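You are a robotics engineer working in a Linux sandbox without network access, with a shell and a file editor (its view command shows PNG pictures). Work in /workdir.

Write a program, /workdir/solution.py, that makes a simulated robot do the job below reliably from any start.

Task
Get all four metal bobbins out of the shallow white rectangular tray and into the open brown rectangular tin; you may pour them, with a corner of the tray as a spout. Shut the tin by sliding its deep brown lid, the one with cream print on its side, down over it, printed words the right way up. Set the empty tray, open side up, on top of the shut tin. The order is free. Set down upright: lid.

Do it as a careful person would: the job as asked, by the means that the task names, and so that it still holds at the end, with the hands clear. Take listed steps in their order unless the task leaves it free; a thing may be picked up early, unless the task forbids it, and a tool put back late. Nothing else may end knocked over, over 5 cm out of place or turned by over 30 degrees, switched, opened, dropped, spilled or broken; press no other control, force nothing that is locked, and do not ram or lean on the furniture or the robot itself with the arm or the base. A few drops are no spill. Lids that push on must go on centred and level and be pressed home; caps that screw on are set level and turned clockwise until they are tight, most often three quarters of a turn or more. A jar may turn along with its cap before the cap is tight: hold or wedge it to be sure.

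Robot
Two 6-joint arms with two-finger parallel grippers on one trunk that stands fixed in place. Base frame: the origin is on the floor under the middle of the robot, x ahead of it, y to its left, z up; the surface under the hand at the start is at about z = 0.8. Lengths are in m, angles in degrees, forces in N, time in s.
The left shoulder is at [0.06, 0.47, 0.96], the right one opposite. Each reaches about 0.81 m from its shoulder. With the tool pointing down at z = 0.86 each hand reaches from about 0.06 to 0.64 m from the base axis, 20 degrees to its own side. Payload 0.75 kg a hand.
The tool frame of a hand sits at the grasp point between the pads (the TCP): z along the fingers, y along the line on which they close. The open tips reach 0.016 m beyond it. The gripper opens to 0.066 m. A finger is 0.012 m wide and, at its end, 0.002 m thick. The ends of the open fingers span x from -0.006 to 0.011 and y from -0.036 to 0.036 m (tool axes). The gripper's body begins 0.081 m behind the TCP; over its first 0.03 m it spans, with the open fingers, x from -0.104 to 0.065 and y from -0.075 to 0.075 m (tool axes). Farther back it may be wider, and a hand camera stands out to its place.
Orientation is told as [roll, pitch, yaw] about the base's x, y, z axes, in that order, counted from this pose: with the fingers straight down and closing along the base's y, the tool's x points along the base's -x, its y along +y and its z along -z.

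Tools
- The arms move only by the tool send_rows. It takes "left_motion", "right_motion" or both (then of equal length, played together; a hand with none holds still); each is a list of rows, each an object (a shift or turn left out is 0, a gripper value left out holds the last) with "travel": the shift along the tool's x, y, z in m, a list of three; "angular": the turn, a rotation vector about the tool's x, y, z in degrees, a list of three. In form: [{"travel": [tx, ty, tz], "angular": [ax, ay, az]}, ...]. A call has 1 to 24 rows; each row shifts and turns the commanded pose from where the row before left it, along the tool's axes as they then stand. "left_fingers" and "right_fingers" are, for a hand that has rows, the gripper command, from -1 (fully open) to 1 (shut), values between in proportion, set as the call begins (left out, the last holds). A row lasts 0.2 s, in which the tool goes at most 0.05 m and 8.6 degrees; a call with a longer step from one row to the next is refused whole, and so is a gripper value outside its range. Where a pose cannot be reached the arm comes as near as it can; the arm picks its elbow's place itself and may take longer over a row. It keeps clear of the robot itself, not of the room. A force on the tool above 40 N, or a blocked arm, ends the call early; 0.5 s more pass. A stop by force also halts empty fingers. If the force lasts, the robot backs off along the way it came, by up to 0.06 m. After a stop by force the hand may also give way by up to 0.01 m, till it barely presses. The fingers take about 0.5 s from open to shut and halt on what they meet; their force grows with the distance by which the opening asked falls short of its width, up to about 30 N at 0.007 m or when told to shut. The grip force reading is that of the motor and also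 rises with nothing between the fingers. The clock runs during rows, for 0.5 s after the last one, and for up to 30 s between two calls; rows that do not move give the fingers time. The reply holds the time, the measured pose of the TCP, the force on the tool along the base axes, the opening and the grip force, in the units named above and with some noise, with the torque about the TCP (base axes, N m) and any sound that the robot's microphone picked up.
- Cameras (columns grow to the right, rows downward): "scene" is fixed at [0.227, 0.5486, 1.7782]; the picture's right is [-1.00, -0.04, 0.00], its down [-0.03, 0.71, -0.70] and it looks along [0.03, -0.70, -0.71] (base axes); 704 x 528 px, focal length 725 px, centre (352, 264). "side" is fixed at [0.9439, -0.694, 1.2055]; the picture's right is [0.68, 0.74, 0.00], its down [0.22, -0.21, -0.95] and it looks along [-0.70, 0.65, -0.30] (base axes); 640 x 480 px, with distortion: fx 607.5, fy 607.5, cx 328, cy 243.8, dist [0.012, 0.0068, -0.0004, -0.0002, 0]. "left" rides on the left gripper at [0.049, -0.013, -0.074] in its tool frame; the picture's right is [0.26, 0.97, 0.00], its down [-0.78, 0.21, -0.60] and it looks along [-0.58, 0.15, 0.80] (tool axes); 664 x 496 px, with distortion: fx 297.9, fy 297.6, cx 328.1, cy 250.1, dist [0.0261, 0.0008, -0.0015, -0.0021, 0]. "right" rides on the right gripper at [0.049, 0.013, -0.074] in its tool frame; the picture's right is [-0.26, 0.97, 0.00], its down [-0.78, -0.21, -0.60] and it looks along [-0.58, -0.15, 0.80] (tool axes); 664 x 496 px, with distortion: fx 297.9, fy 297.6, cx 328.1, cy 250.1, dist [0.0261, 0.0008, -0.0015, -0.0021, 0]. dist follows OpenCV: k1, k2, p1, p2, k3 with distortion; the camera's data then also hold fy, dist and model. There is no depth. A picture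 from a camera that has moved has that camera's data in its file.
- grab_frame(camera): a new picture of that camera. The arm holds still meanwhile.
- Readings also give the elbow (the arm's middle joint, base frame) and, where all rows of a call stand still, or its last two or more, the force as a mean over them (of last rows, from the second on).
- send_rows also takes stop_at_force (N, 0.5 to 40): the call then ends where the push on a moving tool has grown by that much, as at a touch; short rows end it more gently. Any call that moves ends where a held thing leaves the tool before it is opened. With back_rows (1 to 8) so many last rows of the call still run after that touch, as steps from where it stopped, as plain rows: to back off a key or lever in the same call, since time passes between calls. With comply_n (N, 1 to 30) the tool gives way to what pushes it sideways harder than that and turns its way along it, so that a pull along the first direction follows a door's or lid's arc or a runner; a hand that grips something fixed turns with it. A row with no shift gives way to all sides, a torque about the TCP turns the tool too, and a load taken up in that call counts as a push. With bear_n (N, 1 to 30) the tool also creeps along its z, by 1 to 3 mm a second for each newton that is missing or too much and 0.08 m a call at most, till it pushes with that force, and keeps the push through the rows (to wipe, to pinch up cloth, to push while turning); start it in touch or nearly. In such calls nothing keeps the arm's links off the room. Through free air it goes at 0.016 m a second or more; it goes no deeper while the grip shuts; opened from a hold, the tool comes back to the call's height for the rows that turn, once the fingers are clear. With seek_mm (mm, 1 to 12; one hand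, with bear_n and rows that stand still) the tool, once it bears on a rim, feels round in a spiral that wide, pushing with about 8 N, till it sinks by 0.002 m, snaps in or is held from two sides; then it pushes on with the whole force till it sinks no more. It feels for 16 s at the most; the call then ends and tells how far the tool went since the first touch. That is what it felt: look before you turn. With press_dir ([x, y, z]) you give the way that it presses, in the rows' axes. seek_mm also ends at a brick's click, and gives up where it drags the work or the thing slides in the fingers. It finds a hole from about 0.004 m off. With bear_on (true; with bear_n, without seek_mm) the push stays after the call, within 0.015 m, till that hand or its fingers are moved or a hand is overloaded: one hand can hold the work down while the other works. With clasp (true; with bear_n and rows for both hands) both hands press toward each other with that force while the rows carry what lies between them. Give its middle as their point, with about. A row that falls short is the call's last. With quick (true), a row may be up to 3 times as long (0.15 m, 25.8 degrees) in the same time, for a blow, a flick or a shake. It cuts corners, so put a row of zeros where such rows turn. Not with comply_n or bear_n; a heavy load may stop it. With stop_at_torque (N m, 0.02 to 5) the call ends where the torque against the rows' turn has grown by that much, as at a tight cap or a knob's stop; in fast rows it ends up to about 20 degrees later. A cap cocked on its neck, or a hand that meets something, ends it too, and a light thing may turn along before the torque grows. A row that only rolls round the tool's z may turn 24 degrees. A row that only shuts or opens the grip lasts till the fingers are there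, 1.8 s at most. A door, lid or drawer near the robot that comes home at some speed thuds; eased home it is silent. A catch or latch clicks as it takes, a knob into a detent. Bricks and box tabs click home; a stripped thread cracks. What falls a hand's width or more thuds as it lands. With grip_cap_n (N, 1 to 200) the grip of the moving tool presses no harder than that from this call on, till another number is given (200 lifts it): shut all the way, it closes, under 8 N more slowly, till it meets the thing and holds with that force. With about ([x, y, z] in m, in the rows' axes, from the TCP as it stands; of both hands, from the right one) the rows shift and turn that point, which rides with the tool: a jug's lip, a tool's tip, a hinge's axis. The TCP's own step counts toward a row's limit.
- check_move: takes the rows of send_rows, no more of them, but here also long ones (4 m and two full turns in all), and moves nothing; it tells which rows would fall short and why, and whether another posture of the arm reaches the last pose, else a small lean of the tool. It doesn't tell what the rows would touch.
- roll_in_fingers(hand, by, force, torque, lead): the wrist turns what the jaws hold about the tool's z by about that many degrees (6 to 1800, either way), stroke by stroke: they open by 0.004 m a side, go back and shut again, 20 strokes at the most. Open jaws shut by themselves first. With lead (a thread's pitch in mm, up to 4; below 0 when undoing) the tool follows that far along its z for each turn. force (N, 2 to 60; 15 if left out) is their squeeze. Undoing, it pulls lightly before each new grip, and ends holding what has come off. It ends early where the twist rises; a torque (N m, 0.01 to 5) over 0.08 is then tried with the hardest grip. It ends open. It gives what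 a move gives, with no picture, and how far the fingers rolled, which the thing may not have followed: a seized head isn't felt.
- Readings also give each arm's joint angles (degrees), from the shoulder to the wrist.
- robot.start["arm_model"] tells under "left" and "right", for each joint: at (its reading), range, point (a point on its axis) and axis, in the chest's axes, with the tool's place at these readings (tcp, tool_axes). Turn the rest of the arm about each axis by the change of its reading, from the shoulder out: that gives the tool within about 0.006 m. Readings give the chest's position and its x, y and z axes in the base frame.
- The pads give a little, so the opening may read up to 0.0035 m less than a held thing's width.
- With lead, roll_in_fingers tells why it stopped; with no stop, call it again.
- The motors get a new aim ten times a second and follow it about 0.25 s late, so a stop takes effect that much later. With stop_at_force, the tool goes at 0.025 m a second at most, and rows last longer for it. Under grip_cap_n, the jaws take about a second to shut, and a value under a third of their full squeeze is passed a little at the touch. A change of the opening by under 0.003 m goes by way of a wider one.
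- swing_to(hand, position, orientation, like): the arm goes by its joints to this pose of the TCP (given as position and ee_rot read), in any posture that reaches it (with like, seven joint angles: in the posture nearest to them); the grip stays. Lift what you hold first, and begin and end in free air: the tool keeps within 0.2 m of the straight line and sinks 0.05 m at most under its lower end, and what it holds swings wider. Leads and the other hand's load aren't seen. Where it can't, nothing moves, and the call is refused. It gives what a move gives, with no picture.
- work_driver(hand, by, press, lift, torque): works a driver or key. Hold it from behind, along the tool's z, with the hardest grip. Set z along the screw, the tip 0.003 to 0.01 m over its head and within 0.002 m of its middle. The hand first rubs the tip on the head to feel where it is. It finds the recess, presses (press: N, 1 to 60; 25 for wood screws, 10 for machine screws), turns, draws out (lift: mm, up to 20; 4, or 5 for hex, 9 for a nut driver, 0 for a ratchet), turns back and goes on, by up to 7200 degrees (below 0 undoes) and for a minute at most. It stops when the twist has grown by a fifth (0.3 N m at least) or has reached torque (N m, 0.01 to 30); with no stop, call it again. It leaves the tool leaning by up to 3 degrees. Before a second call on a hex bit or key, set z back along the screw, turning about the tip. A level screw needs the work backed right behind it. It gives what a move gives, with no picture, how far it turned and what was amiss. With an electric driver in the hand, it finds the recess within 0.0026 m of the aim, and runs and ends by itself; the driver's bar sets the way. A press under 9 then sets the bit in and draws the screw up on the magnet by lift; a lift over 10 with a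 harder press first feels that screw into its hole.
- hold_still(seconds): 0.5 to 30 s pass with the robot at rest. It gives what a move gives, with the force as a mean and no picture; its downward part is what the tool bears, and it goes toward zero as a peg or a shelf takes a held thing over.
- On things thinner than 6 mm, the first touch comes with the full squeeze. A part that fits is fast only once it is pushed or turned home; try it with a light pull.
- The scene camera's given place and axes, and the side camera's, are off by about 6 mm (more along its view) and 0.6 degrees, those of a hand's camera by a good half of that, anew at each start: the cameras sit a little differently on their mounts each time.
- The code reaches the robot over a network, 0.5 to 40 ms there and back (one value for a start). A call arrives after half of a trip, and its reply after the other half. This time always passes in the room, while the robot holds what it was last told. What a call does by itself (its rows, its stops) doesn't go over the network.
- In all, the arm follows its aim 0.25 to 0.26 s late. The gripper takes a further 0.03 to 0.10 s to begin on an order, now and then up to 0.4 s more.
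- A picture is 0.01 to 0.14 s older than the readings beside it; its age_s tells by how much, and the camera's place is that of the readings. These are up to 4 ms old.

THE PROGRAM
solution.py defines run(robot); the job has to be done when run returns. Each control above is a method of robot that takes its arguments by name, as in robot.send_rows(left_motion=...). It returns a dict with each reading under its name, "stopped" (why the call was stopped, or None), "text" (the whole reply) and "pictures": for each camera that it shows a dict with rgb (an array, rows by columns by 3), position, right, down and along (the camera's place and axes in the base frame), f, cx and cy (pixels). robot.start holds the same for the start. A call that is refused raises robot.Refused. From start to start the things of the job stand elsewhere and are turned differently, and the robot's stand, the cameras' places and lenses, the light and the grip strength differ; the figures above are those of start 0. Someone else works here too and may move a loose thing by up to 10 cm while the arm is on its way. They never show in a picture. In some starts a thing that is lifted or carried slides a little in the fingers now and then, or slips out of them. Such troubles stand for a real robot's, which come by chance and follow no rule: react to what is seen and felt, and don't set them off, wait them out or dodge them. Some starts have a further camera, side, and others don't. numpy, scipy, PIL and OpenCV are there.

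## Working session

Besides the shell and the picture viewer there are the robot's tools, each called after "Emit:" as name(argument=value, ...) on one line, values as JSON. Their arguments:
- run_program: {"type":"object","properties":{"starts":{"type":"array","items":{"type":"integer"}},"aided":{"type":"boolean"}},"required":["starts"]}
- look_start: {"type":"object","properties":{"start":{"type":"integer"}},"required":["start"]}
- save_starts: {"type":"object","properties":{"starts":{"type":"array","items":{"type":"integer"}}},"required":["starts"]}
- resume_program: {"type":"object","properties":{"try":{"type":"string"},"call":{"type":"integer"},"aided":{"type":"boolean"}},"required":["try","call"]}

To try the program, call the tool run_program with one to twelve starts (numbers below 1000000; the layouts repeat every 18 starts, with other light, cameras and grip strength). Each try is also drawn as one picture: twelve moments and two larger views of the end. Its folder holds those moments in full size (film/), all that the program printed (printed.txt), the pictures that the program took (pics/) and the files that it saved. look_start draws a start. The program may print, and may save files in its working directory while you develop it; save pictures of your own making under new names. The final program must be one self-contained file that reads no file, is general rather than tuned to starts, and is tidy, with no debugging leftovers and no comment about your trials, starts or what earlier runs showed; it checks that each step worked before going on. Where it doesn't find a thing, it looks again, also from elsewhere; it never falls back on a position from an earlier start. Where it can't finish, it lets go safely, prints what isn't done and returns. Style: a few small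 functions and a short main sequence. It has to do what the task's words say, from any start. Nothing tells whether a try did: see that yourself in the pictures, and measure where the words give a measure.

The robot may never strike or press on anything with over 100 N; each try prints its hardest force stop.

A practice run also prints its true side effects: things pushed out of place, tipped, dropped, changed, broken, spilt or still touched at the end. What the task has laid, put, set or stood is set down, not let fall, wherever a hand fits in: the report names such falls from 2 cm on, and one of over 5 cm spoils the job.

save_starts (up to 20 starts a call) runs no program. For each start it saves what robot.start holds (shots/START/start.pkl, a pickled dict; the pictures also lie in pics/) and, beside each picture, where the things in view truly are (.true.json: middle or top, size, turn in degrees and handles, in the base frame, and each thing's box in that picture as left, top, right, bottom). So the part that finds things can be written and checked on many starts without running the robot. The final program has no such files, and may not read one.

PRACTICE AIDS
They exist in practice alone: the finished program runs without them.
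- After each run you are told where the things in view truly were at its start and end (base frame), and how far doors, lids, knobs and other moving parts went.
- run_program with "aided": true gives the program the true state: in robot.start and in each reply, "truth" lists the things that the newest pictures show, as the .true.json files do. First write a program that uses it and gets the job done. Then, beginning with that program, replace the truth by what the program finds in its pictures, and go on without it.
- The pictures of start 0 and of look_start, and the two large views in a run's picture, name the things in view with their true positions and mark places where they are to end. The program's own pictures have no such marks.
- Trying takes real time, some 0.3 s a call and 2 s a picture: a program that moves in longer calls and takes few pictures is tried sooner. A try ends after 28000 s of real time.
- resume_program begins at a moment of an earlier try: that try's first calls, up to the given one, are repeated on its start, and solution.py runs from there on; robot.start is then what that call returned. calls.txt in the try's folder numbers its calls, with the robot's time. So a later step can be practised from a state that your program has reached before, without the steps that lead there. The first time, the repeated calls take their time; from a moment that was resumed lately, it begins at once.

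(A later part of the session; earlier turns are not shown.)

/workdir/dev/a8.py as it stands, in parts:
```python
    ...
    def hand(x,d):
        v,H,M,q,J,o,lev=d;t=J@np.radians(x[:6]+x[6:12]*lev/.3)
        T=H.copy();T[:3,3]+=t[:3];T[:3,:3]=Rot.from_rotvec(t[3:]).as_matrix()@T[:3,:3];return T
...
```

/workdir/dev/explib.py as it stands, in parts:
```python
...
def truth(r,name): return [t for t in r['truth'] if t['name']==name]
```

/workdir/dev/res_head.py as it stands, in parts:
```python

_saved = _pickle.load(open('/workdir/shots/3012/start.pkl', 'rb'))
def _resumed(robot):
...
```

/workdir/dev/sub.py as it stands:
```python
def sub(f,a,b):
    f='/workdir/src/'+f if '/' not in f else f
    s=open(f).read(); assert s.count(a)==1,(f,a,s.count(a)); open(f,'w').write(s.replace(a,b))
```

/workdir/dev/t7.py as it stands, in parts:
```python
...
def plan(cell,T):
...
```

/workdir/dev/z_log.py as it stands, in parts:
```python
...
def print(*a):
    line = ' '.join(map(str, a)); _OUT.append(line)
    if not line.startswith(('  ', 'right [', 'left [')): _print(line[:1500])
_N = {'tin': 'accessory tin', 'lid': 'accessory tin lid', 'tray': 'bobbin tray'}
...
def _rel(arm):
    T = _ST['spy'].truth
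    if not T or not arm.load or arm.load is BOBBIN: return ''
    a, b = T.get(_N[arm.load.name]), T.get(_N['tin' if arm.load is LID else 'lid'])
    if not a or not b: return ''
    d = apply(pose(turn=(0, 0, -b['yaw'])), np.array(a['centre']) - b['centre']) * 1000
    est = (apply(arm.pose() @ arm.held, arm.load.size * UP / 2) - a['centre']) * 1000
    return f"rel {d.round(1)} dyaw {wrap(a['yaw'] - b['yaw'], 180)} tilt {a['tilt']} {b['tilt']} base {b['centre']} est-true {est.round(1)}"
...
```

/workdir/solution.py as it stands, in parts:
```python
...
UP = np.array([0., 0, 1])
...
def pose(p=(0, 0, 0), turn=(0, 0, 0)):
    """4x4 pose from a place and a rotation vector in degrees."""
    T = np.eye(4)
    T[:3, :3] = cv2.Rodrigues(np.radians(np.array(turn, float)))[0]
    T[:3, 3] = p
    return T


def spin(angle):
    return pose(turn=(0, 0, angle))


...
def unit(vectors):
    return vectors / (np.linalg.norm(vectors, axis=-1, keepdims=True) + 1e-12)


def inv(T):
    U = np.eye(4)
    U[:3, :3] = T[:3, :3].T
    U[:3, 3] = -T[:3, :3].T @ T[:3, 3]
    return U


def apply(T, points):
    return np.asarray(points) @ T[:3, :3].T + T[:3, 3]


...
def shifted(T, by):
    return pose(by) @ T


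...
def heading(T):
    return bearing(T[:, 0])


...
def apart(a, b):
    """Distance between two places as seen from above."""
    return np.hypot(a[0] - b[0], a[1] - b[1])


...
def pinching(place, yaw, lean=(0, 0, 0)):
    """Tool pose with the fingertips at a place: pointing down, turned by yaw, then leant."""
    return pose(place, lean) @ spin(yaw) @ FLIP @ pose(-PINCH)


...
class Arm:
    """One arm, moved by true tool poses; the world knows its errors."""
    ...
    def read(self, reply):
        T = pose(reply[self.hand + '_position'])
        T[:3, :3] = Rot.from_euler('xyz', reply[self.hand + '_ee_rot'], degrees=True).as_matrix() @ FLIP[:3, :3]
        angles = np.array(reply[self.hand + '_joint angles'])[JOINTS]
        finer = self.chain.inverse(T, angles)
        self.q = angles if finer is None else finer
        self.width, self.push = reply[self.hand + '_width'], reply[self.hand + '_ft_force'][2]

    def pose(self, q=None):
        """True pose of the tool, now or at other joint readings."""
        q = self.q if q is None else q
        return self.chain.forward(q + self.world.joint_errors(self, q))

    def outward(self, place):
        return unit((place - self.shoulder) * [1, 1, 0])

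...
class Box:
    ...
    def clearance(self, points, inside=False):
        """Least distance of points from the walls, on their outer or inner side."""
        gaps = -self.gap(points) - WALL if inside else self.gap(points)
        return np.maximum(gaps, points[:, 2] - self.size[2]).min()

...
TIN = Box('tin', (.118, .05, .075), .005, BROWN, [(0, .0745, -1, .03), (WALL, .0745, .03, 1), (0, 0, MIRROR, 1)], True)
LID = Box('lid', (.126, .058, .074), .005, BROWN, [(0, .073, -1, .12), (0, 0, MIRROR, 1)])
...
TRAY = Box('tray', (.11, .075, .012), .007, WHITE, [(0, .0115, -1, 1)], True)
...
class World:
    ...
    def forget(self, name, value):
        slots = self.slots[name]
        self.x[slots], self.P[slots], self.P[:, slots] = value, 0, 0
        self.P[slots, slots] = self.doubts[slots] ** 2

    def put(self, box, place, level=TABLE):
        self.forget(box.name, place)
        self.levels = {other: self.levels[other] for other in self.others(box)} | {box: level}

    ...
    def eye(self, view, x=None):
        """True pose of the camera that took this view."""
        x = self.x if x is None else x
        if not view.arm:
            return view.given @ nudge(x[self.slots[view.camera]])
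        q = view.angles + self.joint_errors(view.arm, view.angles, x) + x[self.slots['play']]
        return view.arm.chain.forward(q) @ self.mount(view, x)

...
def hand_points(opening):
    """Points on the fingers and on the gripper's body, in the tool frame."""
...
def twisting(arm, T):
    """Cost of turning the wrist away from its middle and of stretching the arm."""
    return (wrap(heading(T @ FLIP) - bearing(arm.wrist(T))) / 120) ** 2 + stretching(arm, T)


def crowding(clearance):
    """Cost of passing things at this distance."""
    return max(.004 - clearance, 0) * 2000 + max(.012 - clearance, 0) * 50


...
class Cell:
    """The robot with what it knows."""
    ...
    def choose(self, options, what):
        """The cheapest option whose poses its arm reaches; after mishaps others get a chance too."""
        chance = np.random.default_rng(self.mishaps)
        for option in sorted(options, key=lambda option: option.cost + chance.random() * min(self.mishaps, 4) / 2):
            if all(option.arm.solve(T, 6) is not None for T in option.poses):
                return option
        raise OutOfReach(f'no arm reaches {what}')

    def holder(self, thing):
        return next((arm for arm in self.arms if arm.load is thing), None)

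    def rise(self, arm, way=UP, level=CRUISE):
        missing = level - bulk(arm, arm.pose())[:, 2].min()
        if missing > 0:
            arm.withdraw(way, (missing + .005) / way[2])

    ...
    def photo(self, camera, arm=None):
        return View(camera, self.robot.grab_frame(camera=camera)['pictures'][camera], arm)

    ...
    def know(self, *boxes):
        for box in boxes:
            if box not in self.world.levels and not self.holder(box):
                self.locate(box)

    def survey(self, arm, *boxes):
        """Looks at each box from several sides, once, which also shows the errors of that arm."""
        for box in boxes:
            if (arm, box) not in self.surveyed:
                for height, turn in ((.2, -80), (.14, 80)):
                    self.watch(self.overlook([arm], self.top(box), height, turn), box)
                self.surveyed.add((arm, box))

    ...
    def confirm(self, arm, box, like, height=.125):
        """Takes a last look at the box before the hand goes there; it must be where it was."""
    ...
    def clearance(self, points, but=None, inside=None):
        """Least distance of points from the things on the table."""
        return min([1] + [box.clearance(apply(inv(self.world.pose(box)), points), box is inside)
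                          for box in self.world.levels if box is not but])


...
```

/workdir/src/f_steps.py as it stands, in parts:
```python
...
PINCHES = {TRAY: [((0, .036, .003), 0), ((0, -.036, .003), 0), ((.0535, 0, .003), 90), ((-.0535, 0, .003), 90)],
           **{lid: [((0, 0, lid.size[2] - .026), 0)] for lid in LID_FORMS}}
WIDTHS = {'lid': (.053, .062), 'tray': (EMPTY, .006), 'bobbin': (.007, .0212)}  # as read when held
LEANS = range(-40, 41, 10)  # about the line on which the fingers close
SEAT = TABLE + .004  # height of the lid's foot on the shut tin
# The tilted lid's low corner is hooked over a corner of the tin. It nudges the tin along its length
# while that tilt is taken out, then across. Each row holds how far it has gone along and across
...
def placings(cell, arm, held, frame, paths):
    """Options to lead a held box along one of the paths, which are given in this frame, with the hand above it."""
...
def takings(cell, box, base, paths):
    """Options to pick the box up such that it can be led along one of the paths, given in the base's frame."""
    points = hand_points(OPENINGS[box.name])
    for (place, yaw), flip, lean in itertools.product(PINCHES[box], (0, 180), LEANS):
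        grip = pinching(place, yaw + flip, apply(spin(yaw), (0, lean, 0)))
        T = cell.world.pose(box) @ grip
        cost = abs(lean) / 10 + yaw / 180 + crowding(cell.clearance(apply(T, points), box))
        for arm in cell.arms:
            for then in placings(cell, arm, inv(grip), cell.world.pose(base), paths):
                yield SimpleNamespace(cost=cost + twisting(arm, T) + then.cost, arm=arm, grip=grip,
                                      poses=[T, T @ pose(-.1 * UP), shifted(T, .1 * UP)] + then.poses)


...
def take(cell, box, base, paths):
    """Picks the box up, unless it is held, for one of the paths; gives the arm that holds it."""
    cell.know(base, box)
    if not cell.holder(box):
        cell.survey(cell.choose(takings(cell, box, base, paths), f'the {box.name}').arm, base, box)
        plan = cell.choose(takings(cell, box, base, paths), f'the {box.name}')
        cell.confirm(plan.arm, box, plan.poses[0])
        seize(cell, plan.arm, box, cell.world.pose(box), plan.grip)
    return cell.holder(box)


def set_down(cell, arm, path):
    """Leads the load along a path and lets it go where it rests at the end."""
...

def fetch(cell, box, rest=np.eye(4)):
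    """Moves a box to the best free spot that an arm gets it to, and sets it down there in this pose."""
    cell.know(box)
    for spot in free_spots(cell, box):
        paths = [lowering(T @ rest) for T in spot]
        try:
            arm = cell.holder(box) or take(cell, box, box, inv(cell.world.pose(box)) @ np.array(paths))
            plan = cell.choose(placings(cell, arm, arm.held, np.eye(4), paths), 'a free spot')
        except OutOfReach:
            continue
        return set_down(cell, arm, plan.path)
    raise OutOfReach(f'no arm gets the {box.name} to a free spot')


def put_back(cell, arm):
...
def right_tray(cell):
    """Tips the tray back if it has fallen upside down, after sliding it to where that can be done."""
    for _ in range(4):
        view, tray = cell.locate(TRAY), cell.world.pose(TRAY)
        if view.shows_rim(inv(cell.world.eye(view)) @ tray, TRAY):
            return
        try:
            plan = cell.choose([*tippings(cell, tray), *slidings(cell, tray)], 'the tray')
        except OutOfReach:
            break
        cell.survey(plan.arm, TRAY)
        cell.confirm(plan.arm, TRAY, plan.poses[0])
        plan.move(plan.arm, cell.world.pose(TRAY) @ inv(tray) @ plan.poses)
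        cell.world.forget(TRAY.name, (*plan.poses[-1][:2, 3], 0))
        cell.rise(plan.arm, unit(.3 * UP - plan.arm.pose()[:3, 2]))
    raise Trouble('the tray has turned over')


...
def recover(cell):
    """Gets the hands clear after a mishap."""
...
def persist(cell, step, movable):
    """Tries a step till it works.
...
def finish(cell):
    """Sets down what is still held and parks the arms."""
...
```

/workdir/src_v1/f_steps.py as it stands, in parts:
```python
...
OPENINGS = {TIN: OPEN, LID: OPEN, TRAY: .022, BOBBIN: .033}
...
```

View /workdir/runs/058_start3040/film.png

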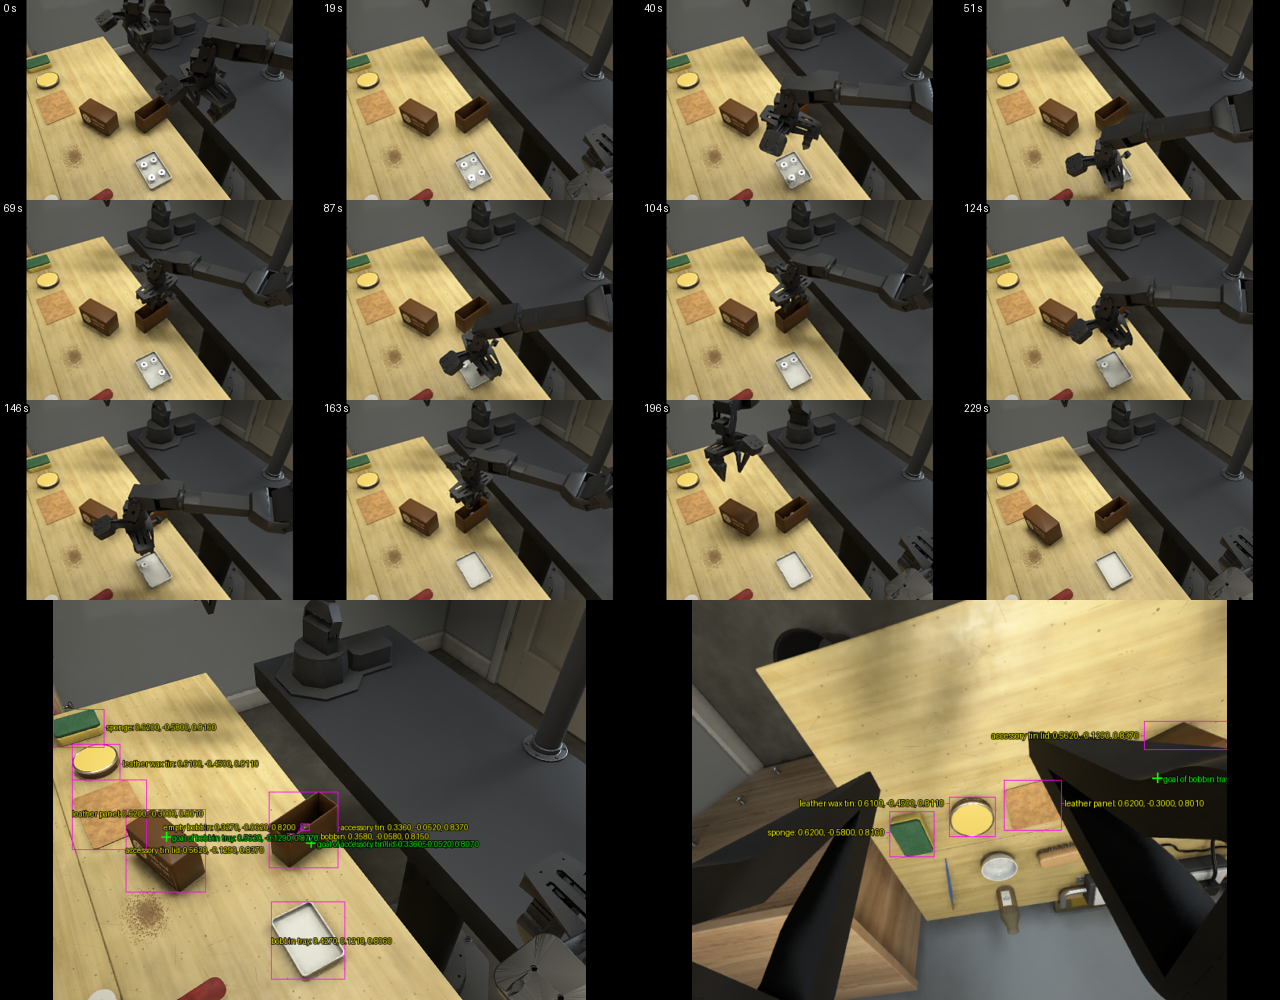

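View /tmp/ends.png

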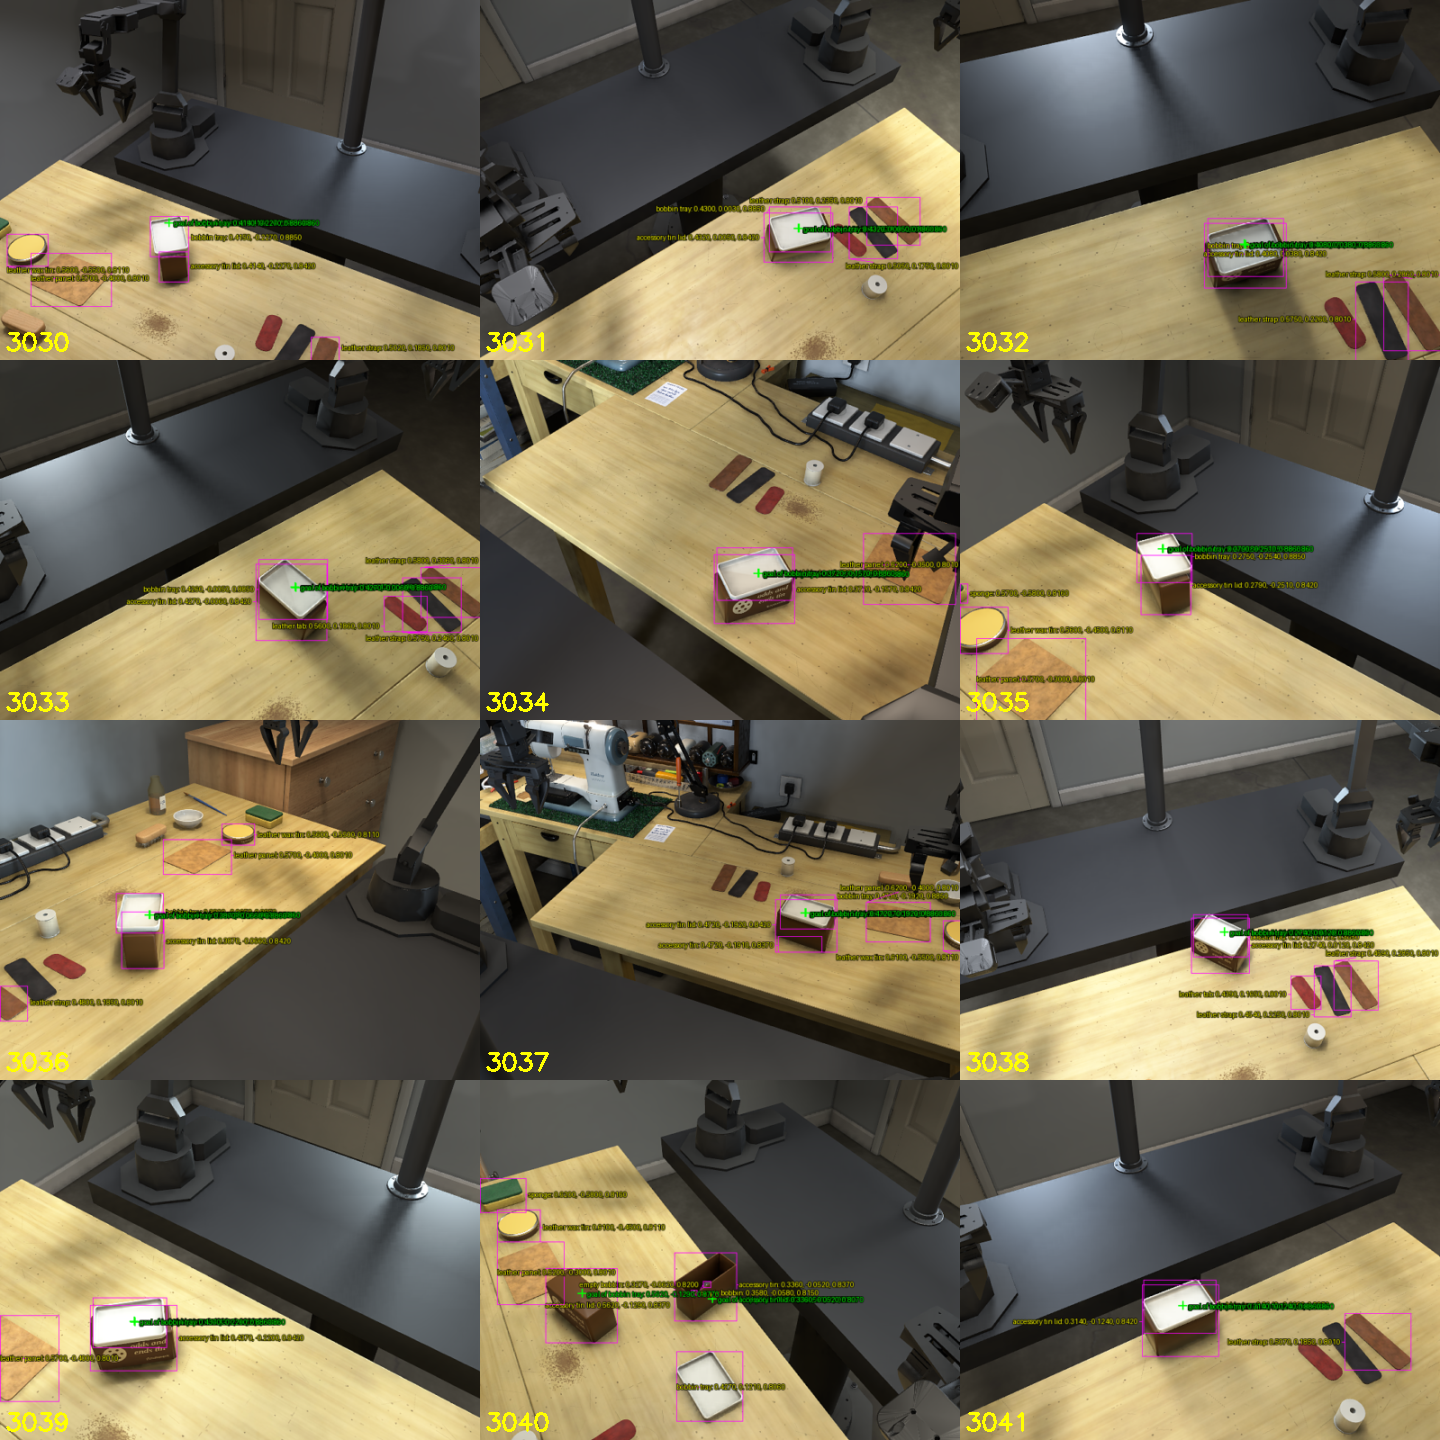

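```bash
cd /workdir; cat > /tmp/e.py <<'EOF'
exec(open('/workdir/dev/sub.py').read())
sub('f_steps.py', '''LEANS = range(-40, 41, 10)  # about the line on which the fingers close
''', '''LEANS = range(-40, 41, 10)  # about the line on which the fingers close
SKEWS = (0, -14, 14, -26, 26)  # across that line, to reach a far lid, which then tilts between the fingers
''')
sub('f_steps.py', '''    points = hand_points(OPENINGS[box.name])
    for (place, yaw), flip, lean in itertools.product(PINCHES[box], (0, 180), LEANS):
        grip = pinching(place, yaw + flip, apply(spin(yaw), (0, lean, 0)))
        T = cell.world.pose(box) @ grip
        cost = abs(lean) / 10 + yaw / 180 + crowding(cell.clearance(apply(T, points), box))
        for arm in cell.arms:
            for then in placings(cell, arm, inv(grip), cell.world.pose(base), paths):
                yield SimpleNamespace(cost=cost + twisting(arm, T) + then.cost, arm=arm, grip=grip,
                                      poses=[T, T @ pose(-.1 * UP), shifted(T, .1 * UP)] + then.poses)
''', '''    points, top = hand_points(OPENINGS[box.name]), box.size * UP
    for (place, yaw), flip, lean, arm in itertools.product(PINCHES[box], (0, 180), LEANS, cell.arms):
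        grip = pinching(place, yaw + flip, apply(spin(yaw), (0, lean, 0)))
        onward = list(placings(cell, arm, inv(grip), cell.world.pose(base), paths))
        for skew in SKEWS if box is LID else SKEWS[:1]:
            tilt = pose(top, (skew, 0, 0)) @ pose(-top)
            T = cell.world.pose(box) @ tilt @ grip
            cost = abs(skew) + abs(lean) / 10 + yaw / 180 + crowding(cell.clearance(apply(T, points), box))
            for then in onward:
                yield SimpleNamespace(cost=cost + twisting(arm, T) + then.cost, arm=arm, grip=grip, tilt=tilt,
                                      poses=[T, T @ pose(-.1 * UP), shifted(T, .1 * UP)] + then.poses)
''')
sub('f_steps.py', 'seize(cell, plan.arm, box, cell.world.pose(box), plan.grip)', 'seize(cell, plan.arm, box, cell.world.pose(box) @ plan.tilt, plan.grip)')
EOF
python3 /tmp/e.py; awk 'length>120' src/*
cat > /tmp/reach.py <<'EOF'
import pickle, time, numpy as np
for name in ('src_v9', 'src'):
    import glob
    g = {}; exec(''.join(open(f).read() for f in sorted(glob.glob(f'/workdir/{name}/[a-y]_*.py'))), g)
    class R: start = pickle.load(open('/workdir/shots/3012/start.pkl', 'rb'))
    cell = g['Cell'](R); w = cell.world
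    w.put(g['TIN'], [.336, -.052, -166]); w.put(g['TRAY'], [.427, .121, -90])
    print(name)
    for x in (.50, .53, .562, .58, .60, .62):
        row = []
        for yaw in (80, 95, 109, 125, 140, 160):
            w.put(g['LID'], [x, -.129, yaw]); t = time.time()
            try:
                p = cell.choose(g['takings'](cell, g['LID'], g['TIN'], list(g['hooking']())), '')
                row.append(f"{p.arm.hand[0]} s{g['twist'](p.tilt)[3] if hasattr(p, 'tilt') else 0:3.0f} c{p.cost:4.1f}")
            except g['OutOfReach']: row.append('   ---      ')
        print(x, *row, f'{time.time() - t:.2f}s', sep=' | ')
EOF
python3 /tmp/reach.py
cat > dev/sab11.py <<'EOF'

_run0 = _run
def _exp(robot):
    global SKEWS
    cell = Cell(robot); cell.know(LID, TIN); x = cell.world.place(LID)[0]
    if x > .49:
        steps = [(fill_tin, TRAY), (shut_tin, LID), (stack_tray, TRAY)]
    else:
        lid = cell.world.pose(LID); arm = cell.arms[0]
        sign = np.sign(lid[:3, 1] @ arm.outward(lid[:3, 3]))
        SKEWS = [sign * (26 if int(x * 1e3) % 3 else 14)]; print('forced', SKEWS)
        steps = [(shut_tin, LID)]; cell.loose = 0
    while steps and persist(cell, *steps[0]): steps.pop(0)
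    finish(cell); print('left', len(steps))
_run = _exp
_seize = seize
def seize(cell, arm, thing, source, grip):
    try: _seize(cell, arm, thing, source, grip)
    finally:
        if thing is LID: print('SEIZE', round(np.degrees(np.arccos(min(source[2, 2], 1)))), arm.width, _rel(arm))
EOF
cat src/[a-y]_*.py dev/z_log.py dev/sab11.py > solution.py; python3 -m py_compile solution.py
```

```text
src_v9
0.5 | r s  0 c 1.5 | r s  0 c 1.5 | r s  0 c 1.6 | r s  0 c 1.8 | r s  0 c 1.7 | r s  0 c 1.5 | 0.13s
0.53 | r s  0 c 2.4 | r s  0 c 3.1 | r s  0 c 4.1 |    ---       | r s  0 c 5.1 | r s  0 c 2.9 | 0.14s
0.562 | r s  0 c 3.6 | r s  0 c 4.9 |    ---       |    ---       |    ---       | r s  0 c 4.2 | 0.13s
0.58 | r s  0 c 4.3 | r s  0 c 6.2 |    ---       |    ---       |    ---       | r s  0 c 4.9 | 0.15s
0.6 | r s  0 c 5.3 |    ---       |    ---       |    ---       |    ---       | r s  0 c 5.8 | 0.13s
0.62 | r s  0 c 6.4 |    ---       |    ---       |    ---       |    ---       |    ---       | 0.15s
src
0.5 | r s  0 c 1.5 | r s  0 c 1.5 | r s  0 c 1.6 | r s  0 c 1.8 | r s  0 c 1.7 | r s  0 c 1.5 | 0.20s
0.53 | r s  0 c 2.4 | r s  0 c 3.1 | r s  0 c 4.1 | r s-14 c14.9 | r s  0 c 5.1 | r s  0 c 2.9 | 0.23s
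0.562 | r s  0 c 3.6 | r s  0 c 4.9 | r s-14 c16.3 | r s-14 c16.0 | r s-14 c16.3 | r s  0 c 4.2 | 0.21s
0.58 | r s  0 c 4.3 | r s  0 c 6.2 | r s-14 c18.3 | r s-26 c26.9 | r s-14 c18.0 | r s  0 c 4.9 | 0.20s
0.6 | r s  0 c 5.3 | r s-14 c18.8 | r s-26 c27.6 | r s-26 c27.6 | r s-14 c22.6 | r s  0 c 5.8 | 0.19s
0.62 | r s  0 c 6.4 | r s-14 c20.7 | r s-26 c29.5 |    ---       | r s-26 c29.1 | r s-14 c18.7 | 0.20s
```

Emit:
run_program(starts=[3040,3019,3025,3026,3028,3031], aided=true)

```text
start 3040: the program ran to its end; ended at 300 s after 229 calls; force stops 0; side effects: none; picture: runs/059_start3040/film.png
truly, at the start (base frame, m): full bobbin middle [0.413, 0.146, 0.809], turned -90.0 degrees; accessory tin middle [0.336, -0.052, 0.837], turned -166.0 degrees; empty bobbin middle [0.413, 0.096, 0.809], turned -90.0 degrees; empty bobbin middle [0.447, 0.096, 0.809], turned -90.0 degrees; full bobbin middle [0.447, 0.146, 0.809], turned -90.0 degrees; accessory tin lid middle [0.501, -0.134, 0.837], turned 116.0 degrees; bobbin tray middle [0.43, 0.121, 0.806], turned -90.0 degrees; leather tab middle [0.61, 0.126, 0.801], turned -83.0 degrees; leather strap middle [0.625, 0.186, 0.801], turned -95.0 degrees; leather strap middle [0.63, 0.246, 0.801], turned -86.0 degrees; leather panel middle [0.62, -0.3, 0.801], turned -87.0 degrees
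truly, at the end (base frame, m): accessory tin middle [0.33, -0.045, 0.837], turned -166.0 degrees; accessory tin lid middle [0.33, -0.045, 0.842], turned 14.0 degrees; bobbin tray middle [0.333, -0.049, 0.885], turned -166.0 degrees; leather wax tin middle [0.61, -0.45, 0.811], turned -90.0 degrees; leather panel middle [0.62, -0.3, 0.801], turned -87.0 degrees; sponge middle [0.62, -0.58, 0.816]
SEIZE 0 0.0571 rel [-141.2  119.7  100. ] dyaw -78.0 tilt 0 0 base [0.336, -0.052, 0.837] est-true [-6.8 -1.5  1.1]
left 0
real 672 cpu 17 calls 229

start 3019: the program ran to its end; ended at 208 s after 187 calls; force stops 0; side effects: none; picture: runs/059_start3019/film.png
truly, at the start (base frame, m): full bobbin middle [0.413, -0.024, 0.809], turned -90.0 degrees; accessory tin middle [0.466, -0.186, 0.837], turned 84.0 degrees; empty bobbin middle [0.413, -0.074, 0.809], turned -90.0 degrees; empty bobbin middle [0.447, -0.074, 0.809], turned -90.0 degrees; full bobbin middle [0.447, -0.024, 0.809], turned -90.0 degrees; accessory tin lid middle [0.353, -0.366, 0.837], turned -1.0 degrees; bobbin tray middle [0.43, -0.049, 0.806], turned -90.0 degrees; leather tab middle [0.61, -0.044, 0.801], turned -83.0 degrees; leather strap middle [0.625, 0.016, 0.801], turned -95.0 degrees; leather strap middle [0.63, 0.076, 0.801], turned -86.0 degrees
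truly, at the end (base frame, m): full bobbin middle [0.411, -0.007, 0.809], turned -80.0 degrees; accessory tin middle [0.482, -0.14, 0.837], turned 81.0 degrees; empty bobbin middle [0.42, -0.056, 0.809], turned -80.0 degrees; empty bobbin middle [0.452, -0.051, 0.809], turned -80.0 degrees; full bobbin middle [0.444, -0.002, 0.809], turned -80.0 degrees; accessory tin lid middle [0.445, -0.223, 0.837], turned -9.0 degrees; bobbin tray middle [0.431, -0.028, 0.806], turned -80.0 degrees; leather panel middle [0.62, -0.4, 0.801], turned -87.0 degrees; leather wax tin middle [0.61, -0.55, 0.811], turned -90.0 degrees
forced [np.float64(26.0)]
SEIZE 26 0.0 
the fingers missed the lid
the lid has been moved
SEIZE 26 0.0659 
the fingers missed the lid
SEIZE 26 0.066 
the fingers missed the lid
SEIZE 26 0.0661 
the fingers missed the lid
SEIZE 26 0.0658 
the fingers missed the lid
SEIZE 26 0.0655 
the fingers missed the lid
SEIZE 26 0.0656 
the fingers missed the lid
SEIZE 26 0.0661 
the right hand met something
SEIZE 26 0.0661 
the right hand met something
SEIZE 26 0.0661 
the right hand met something
SEIZE 26 0.0661 
the right hand met something
left 1
real 404 cpu 16 calls 187

start 3025: the program ran to its end; ended at 183 s after 158 calls; force stops 0; side effects: none; picture: runs/059_start3025/film.png
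truly, at the start (base frame, m): full bobbin middle [0.265, 0.185, 0.809], turned -90.0 degrees; accessory tin middle [0.357, -0.013, 0.837], turned 59.0 degrees; empty bobbin middle [0.265, 0.135, 0.809], turned -90.0 degrees; empty bobbin middle [0.299, 0.135, 0.809], turned -90.0 degrees; full bobbin middle [0.299, 0.185, 0.809], turned -90.0 degrees; accessory tin lid middle [0.394, -0.229, 0.837], turned 65.0 degrees; bobbin tray middle [0.282, 0.16, 0.806], turned -90.0 degrees; leather tab middle [0.462, 0.165, 0.801], turned -83.0 degrees; leather strap middle [0.477, 0.225, 0.801], turned -95.0 degrees; leather strap middle [0.482, 0.285, 0.801], turned -86.0 degrees; heavy thread spool middle [0.572, 0.125, 0.822], turned -90.0 degrees; leather panel middle [0.57, -0.3, 0.801], turned -87.0 degrees
truly, at the end (base frame, m): full bobbin middle [0.265, 0.185, 0.809], turned -90.0 degrees; accessory tin middle [0.357, -0.013, 0.837], turned 59.0 degrees; empty bobbin middle [0.265, 0.135, 0.809], turned -90.0 degrees; empty bobbin middle [0.299, 0.135, 0.809], turned -90.0 degrees; full bobbin middle [0.299, 0.185, 0.809], turned -90.0 degrees; accessory tin lid middle [0.563, -0.162, 0.837], turned 65.0 degrees; bobbin tray middle [0.282, 0.16, 0.806], turned -90.0 degrees; leather wax tin middle [0.56, -0.45, 0.811], turned -90.0 degrees; leather strap middle [0.482, 0.285, 0.801], turned -86.0 degrees; sponge middle [0.57, -0.58, 0.816]; leather strap middle [0.477, 0.225, 0.801], turned -95.0 degrees; leather panel middle [0.596, -0.314, 0.801], turned -102.0 degrees; leather tab middle [0.462, 0.165, 0.801], turned -83.0 degrees
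forced [np.float64(-26.0)]
SEIZE 26 0.0001 
the fingers missed the lid
the lid has been moved
SEIZE 26 0.0658 
the fingers missed the lid
SEIZE 26 0.0655 
the fingers missed the lid
SEIZE 26 0.0655 
the fingers missed the lid
SEIZE 26 0.0653 
the fingers missed the lid
SEIZE 26 0.0653 
the fingers missed the lid
SEIZE 26 0.0655 
the fingers missed the lid
SEIZE 26 0.0653 
the fingers missed the lid
SEIZE 26 0.0657 
the fingers missed the lid
SEIZE 26 0.066 
the right hand met something
the lid has been moved
left 1
real 345 cpu 11 calls 158

start 3026: the program ran to its end; ended at 196 s after 166 calls; force stops 0; side effects: none; picture: runs/059_start3026/film.png
truly, at the start (base frame, m): full bobbin middle [0.363, 0.263, 0.809], turned -90.0 degrees; accessory tin middle [0.298, 0.047, 0.837], turned 100.0 degrees; empty bobbin middle [0.363, 0.213, 0.809], turned -90.0 degrees; empty bobbin middle [0.397, 0.213, 0.809], turned -90.0 degrees; full bobbin middle [0.397, 0.263, 0.809], turned -90.0 degrees; accessory tin lid middle [0.482, -0.124, 0.837], turned 78.0 degrees; bobbin tray middle [0.38, 0.238, 0.806], turned -90.0 degrees
truly, at the end (base frame, m): full bobbin middle [0.363, 0.263, 0.809], turned -90.0 degrees; accessory tin middle [0.298, 0.047, 0.837], turned 100.0 degrees; empty bobbin middle [0.363, 0.213, 0.809], turned -90.0 degrees; empty bobbin middle [0.397, 0.213, 0.809], turned -90.0 degrees; full bobbin middle [0.397, 0.263, 0.809], turned -90.0 degrees; accessory tin lid middle [0.508, -0.127, 0.837], turned 90.0 degrees; bobbin tray middle [0.38, 0.238, 0.806], turned -90.0 degrees; leather wax tin middle [0.56, -0.45, 0.811], turned -90.0 degrees; leather strap middle [0.58, 0.363, 0.801], turned -86.0 degrees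; leather strap middle [0.575, 0.303, 0.801], turned -95.0 degrees; leather panel middle [0.57, -0.3, 0.801], turned -87.0 degrees; sponge middle [0.57, -0.58, 0.816]; leather tab middle [0.56, 0.243, 0.801], turned -83.0 degrees
forced [np.float64(-26.0)]
SEIZE 26 0.0657 
the fingers missed the lid
SEIZE 26 0.0 
the fingers missed the lid
the lid has been moved
SEIZE 26 0.0661 
the fingers missed the lid
SEIZE 26 0.0658 
the fingers missed the lid
SEIZE 26 0.0655 
the fingers missed the lid
SEIZE 26 0.0657 
the fingers missed the lid
SEIZE 26 0.0655 
the fingers missed the lid
the lid has been moved
SEIZE 26 0.0657 
the fingers missed the lid
SEIZE 26 0.0654 
the fingers missed the lid
SEIZE 26 0.0653 
the fingers missed the lid
left 1
real 405 cpu 12 calls 166

start 3028: the program ran to its end; ended at 240 s after 147 calls; force stops 0; side effects: none; picture: runs/059_start3028/film.png
truly, at the start (base frame, m): full bobbin middle [0.363, 0.117, 0.809], turned -90.0 degrees; accessory tin middle [0.432, -0.048, 0.837], turned -150.0 degrees; empty bobbin middle [0.363, 0.067, 0.809], turned -90.0 degrees; empty bobbin middle [0.397, 0.067, 0.809], turned -90.0 degrees; full bobbin middle [0.397, 0.117, 0.809], turned -90.0 degrees; accessory tin lid middle [0.414, -0.22, 0.837], turned 129.0 degrees; bobbin tray middle [0.38, 0.092, 0.806], turned -90.0 degrees; leather tab middle [0.56, 0.097, 0.801], turned -83.0 degrees; leather strap middle [0.575, 0.157, 0.801], turned -95.0 degrees; leather strap middle [0.58, 0.217, 0.801], turned -86.0 degrees; leather panel middle [0.57, -0.25, 0.801], turned -87.0 degrees; heavy thread spool middle [0.67, 0.057, 0.822], turned -90.0 degrees
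truly, at the end (base frame, m): full bobbin middle [0.363, 0.117, 0.809], turned -90.0 degrees; accessory tin middle [0.432, -0.048, 0.837], turned -150.0 degrees; empty bobbin middle [0.363, 0.067, 0.809], turned -90.0 degrees; empty bobbin middle [0.397, 0.067, 0.809], turned -90.0 degrees; full bobbin middle [0.397, 0.117, 0.809], turned -90.0 degrees; accessory tin lid middle [0.491, -0.148, 0.837], turned 130.0 degrees; bobbin tray middle [0.38, 0.092, 0.806], turned -90.0 degrees; leather wax tin middle [0.56, -0.4, 0.811], turned -90.0 degrees; sponge middle [0.57, -0.53, 0.816]; leather panel middle [0.595, -0.249, 0.801], turned -102.0 degrees; leather strap middle [0.58, 0.217, 0.801], turned -86.0 degrees
forced [np.float64(26.0)]
SEIZE 26 0.0657 
the right hand met something
the lid has been moved
SEIZE 26 0.0657 
the fingers missed the lid
the lid has been moved
SEIZE 26 0.0655 
the fingers missed the lid
the lid has been moved
SEIZE 26 0.0654 
the fingers missed the lid
the lid has been moved
SEIZE 26 0.0656 
the fingers missed the lid
the lid has been moved
SEIZE 26 0.0658 
the fingers missed the lid
the lid has been moved
left 1
real 476 cpu 15 calls 147

start 3031: the program ran to its end; ended at 157 s after 105 calls; force stops 0; side effects: none; picture: runs/059_start3031/film.png
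truly, at the start (base frame, m): full bobbin middle [0.293, 0.135, 0.809], turned -90.0 degrees; accessory tin middle [0.421, 0.003, 0.837], turned -110.0 degrees; empty bobbin middle [0.293, 0.085, 0.809], turned -90.0 degrees; empty bobbin middle [0.327, 0.085, 0.809], turned -90.0 degrees; full bobbin middle [0.327, 0.135, 0.809], turned -90.0 degrees; accessory tin lid middle [0.392, -0.233, 0.837], turned 134.0 degrees; bobbin tray middle [0.31, 0.11, 0.806], turned -90.0 degrees; leather tab middle [0.49, 0.115, 0.801], turned -83.0 degrees; leather strap middle [0.505, 0.175, 0.801], turned -95.0 degrees; leather strap middle [0.51, 0.235, 0.801], turned -86.0 degrees; heavy thread spool middle [0.6, 0.075, 0.822], turned -90.0 degrees; leather panel middle [0.62, -0.35, 0.801], turned -87.0 degrees
truly, at the end (base frame, m): full bobbin middle [0.293, 0.135, 0.809], turned -90.0 degrees; accessory tin middle [0.421, 0.003, 0.837], turned -110.0 degrees; empty bobbin middle [0.293, 0.085, 0.809], turned -90.0 degrees; empty bobbin middle [0.327, 0.085, 0.809], turned -90.0 degrees; full bobbin middle [0.327, 0.135, 0.809], turned -90.0 degrees; accessory tin lid middle [0.461, -0.286, 0.837], turned 130.0 degrees; bobbin tray middle [0.31, 0.11, 0.806], turned -90.0 degrees; leather strap middle [0.51, 0.235, 0.801], turned -86.0 degrees; leather wax tin middle [0.61, -0.5, 0.811], turned -90.0 degrees; leather panel middle [0.62, -0.35, 0.801], turned -87.0 degrees; leather strap middle [0.505, 0.175, 0.801], turned -95.0 degrees
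forced [np.float64(26.0)]
SEIZE 26 0.0659 
the right hand met something
the lid has been moved
SEIZE 26 0.0654 
the fingers missed the lid
the lid has been moved
SEIZE 26 0.0661 
the right hand met something
the lid has been moved
SEIZE 26 0.0657 
the fingers missed the lid
the lid has been moved
SEIZE 26 0.0657 
the fingers missed the lid
the lid has been moved
SEIZE 26 0.0641 
the right hand met something
the lid has been moved
left 1
real 315 cpu 9 calls 105
```

```bash
cd /workdir; cp src_v9/* src/; cat > /tmp/e.py <<'EOF'
exec(open('/workdir/dev/sub.py').read())
sub('f_steps.py', '''def fetch(cell, box, rest=np.eye(4)):
''', '''def pullings(cell):
    """Options to draw the lid nearer with the fingertips on its top, beyond the middle so that it does not tip."""
    lid = cell.world.pose(LID)
    for arm, yaw, lean, swerve in itertools.product(cell.arms, (90, -90), (20, 35), (0, 30, -30)):
        outward = arm.outward(lid[:3, 3])
        side = np.sign(outward @ lid[:3, 1])
        press = pinching((0, side * .018, LID.size[2] + .001), yaw, (side * lean, 0, 0))
        lids = [shifted(lid, apply(spin(swerve), -outward) * part) for part in np.linspace(0, .08, 8)]
        cost = abs(swerve) / 30 + sum(crowding(cell.clearance(apply(T, LID.rims), LID)) for T in lids)
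        path = np.array(lids) @ press
        yield SimpleNamespace(cost=cost + lean / 20 + twisting(arm, path[0]), arm=arm, poses=path, move=Arm.drag)


def handle(cell, box, plan):
    """Makes a plan's move with the fingertips on a box, which then has to be seen anew."""
    before = cell.world.pose(box)
    cell.survey(plan.arm, box)
    cell.confirm(plan.arm, box, plan.poses[0])
    plan.move(plan.arm, cell.world.pose(box) @ inv(before) @ plan.poses)
    cell.world.forget(box.name, (*plan.poses[-1][:2, 3], heading(before)))
    del cell.world.levels[box]
    cell.rise(plan.arm, unit(.3 * UP - plan.arm.pose()[:3, 2]))


def fetch(cell, box, rest=np.eye(4)):
''')
sub('f_steps.py', '''        return set_down(cell, arm, plan.path)
    raise OutOfReach''', '''        return set_down(cell, arm, plan.path)
    if box is LID and not cell.holder(LID):
        return handle(cell, LID, cell.choose(pullings(cell), 'the lid'))
    raise OutOfReach''')
sub('f_steps.py', '''        cell.survey(plan.arm, TRAY)
        cell.confirm(plan.arm, TRAY, plan.poses[0])
        plan.move(plan.arm, cell.world.pose(TRAY) @ inv(tray) @ plan.poses)
        cell.world.forget(TRAY.name, (*plan.poses[-1][:2, 3], 0))
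        cell.rise(plan.arm, unit(.3 * UP - plan.arm.pose()[:3, 2]))
''', '''        handle(cell, TRAY, plan)
''')
EOF
python3 /tmp/e.py; awk 'length>120' src/*
cat > dev/sab11.py <<'EOF'

def _lid():
    t = _ST['spy'].truth.get(_N['lid']); return t and (t['centre'], t['yaw'], t['tilt'])
def _exp(robot):
    cell = Cell(robot); cell.know(LID, TIN); arm = cell.arms[0]; cell.loose = 0
    far = .605 + .04 * (cell.world.place(LID)[0] * 1e4 % 1)
    for _ in range(3):
        cell.know(LID); lid = cell.world.pose(LID); missing = min(far - apart(lid[:3, 3], arm.shoulder), .11)
        if missing < .008: break
        outward = arm.outward(lid[:3, 3]); side = np.sign(outward @ lid[:3, 1]); opts = []
        for yaw in (90, -90):
            press = pinching((0, -side * .018, .075), yaw, (side * 25, 0, 0))
            path = np.array([shifted(lid, outward * p) for p in np.linspace(0, missing, 9)]) @ press
            opts.append(SimpleNamespace(cost=twisting(arm, path[0]), arm=arm, poses=path, move=Arm.drag))
        try: _handle(cell, LID, cell.choose(opts, 'stage'))
        except Trouble as e: print('stage', e); recover(cell)
        cell.photo('scene'); print('PUSHED', round(missing, 3), _lid())
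    with contextlib.suppress(Trouble): cell.know(LID)
    print('done', persist(cell, shut_tin, LID)); finish(cell)
_run = _exp
_handle = handle
def handle(cell, box, plan):
    try: _handle(cell, box, plan)
    finally: cell.photo('scene'); print('PULLED', _lid())
EOF
cat src/[a-y]_*.py dev/z_log.py dev/sab11.py > solution.py; python3 -m py_compile solution.py
```

```text
(no output)
```

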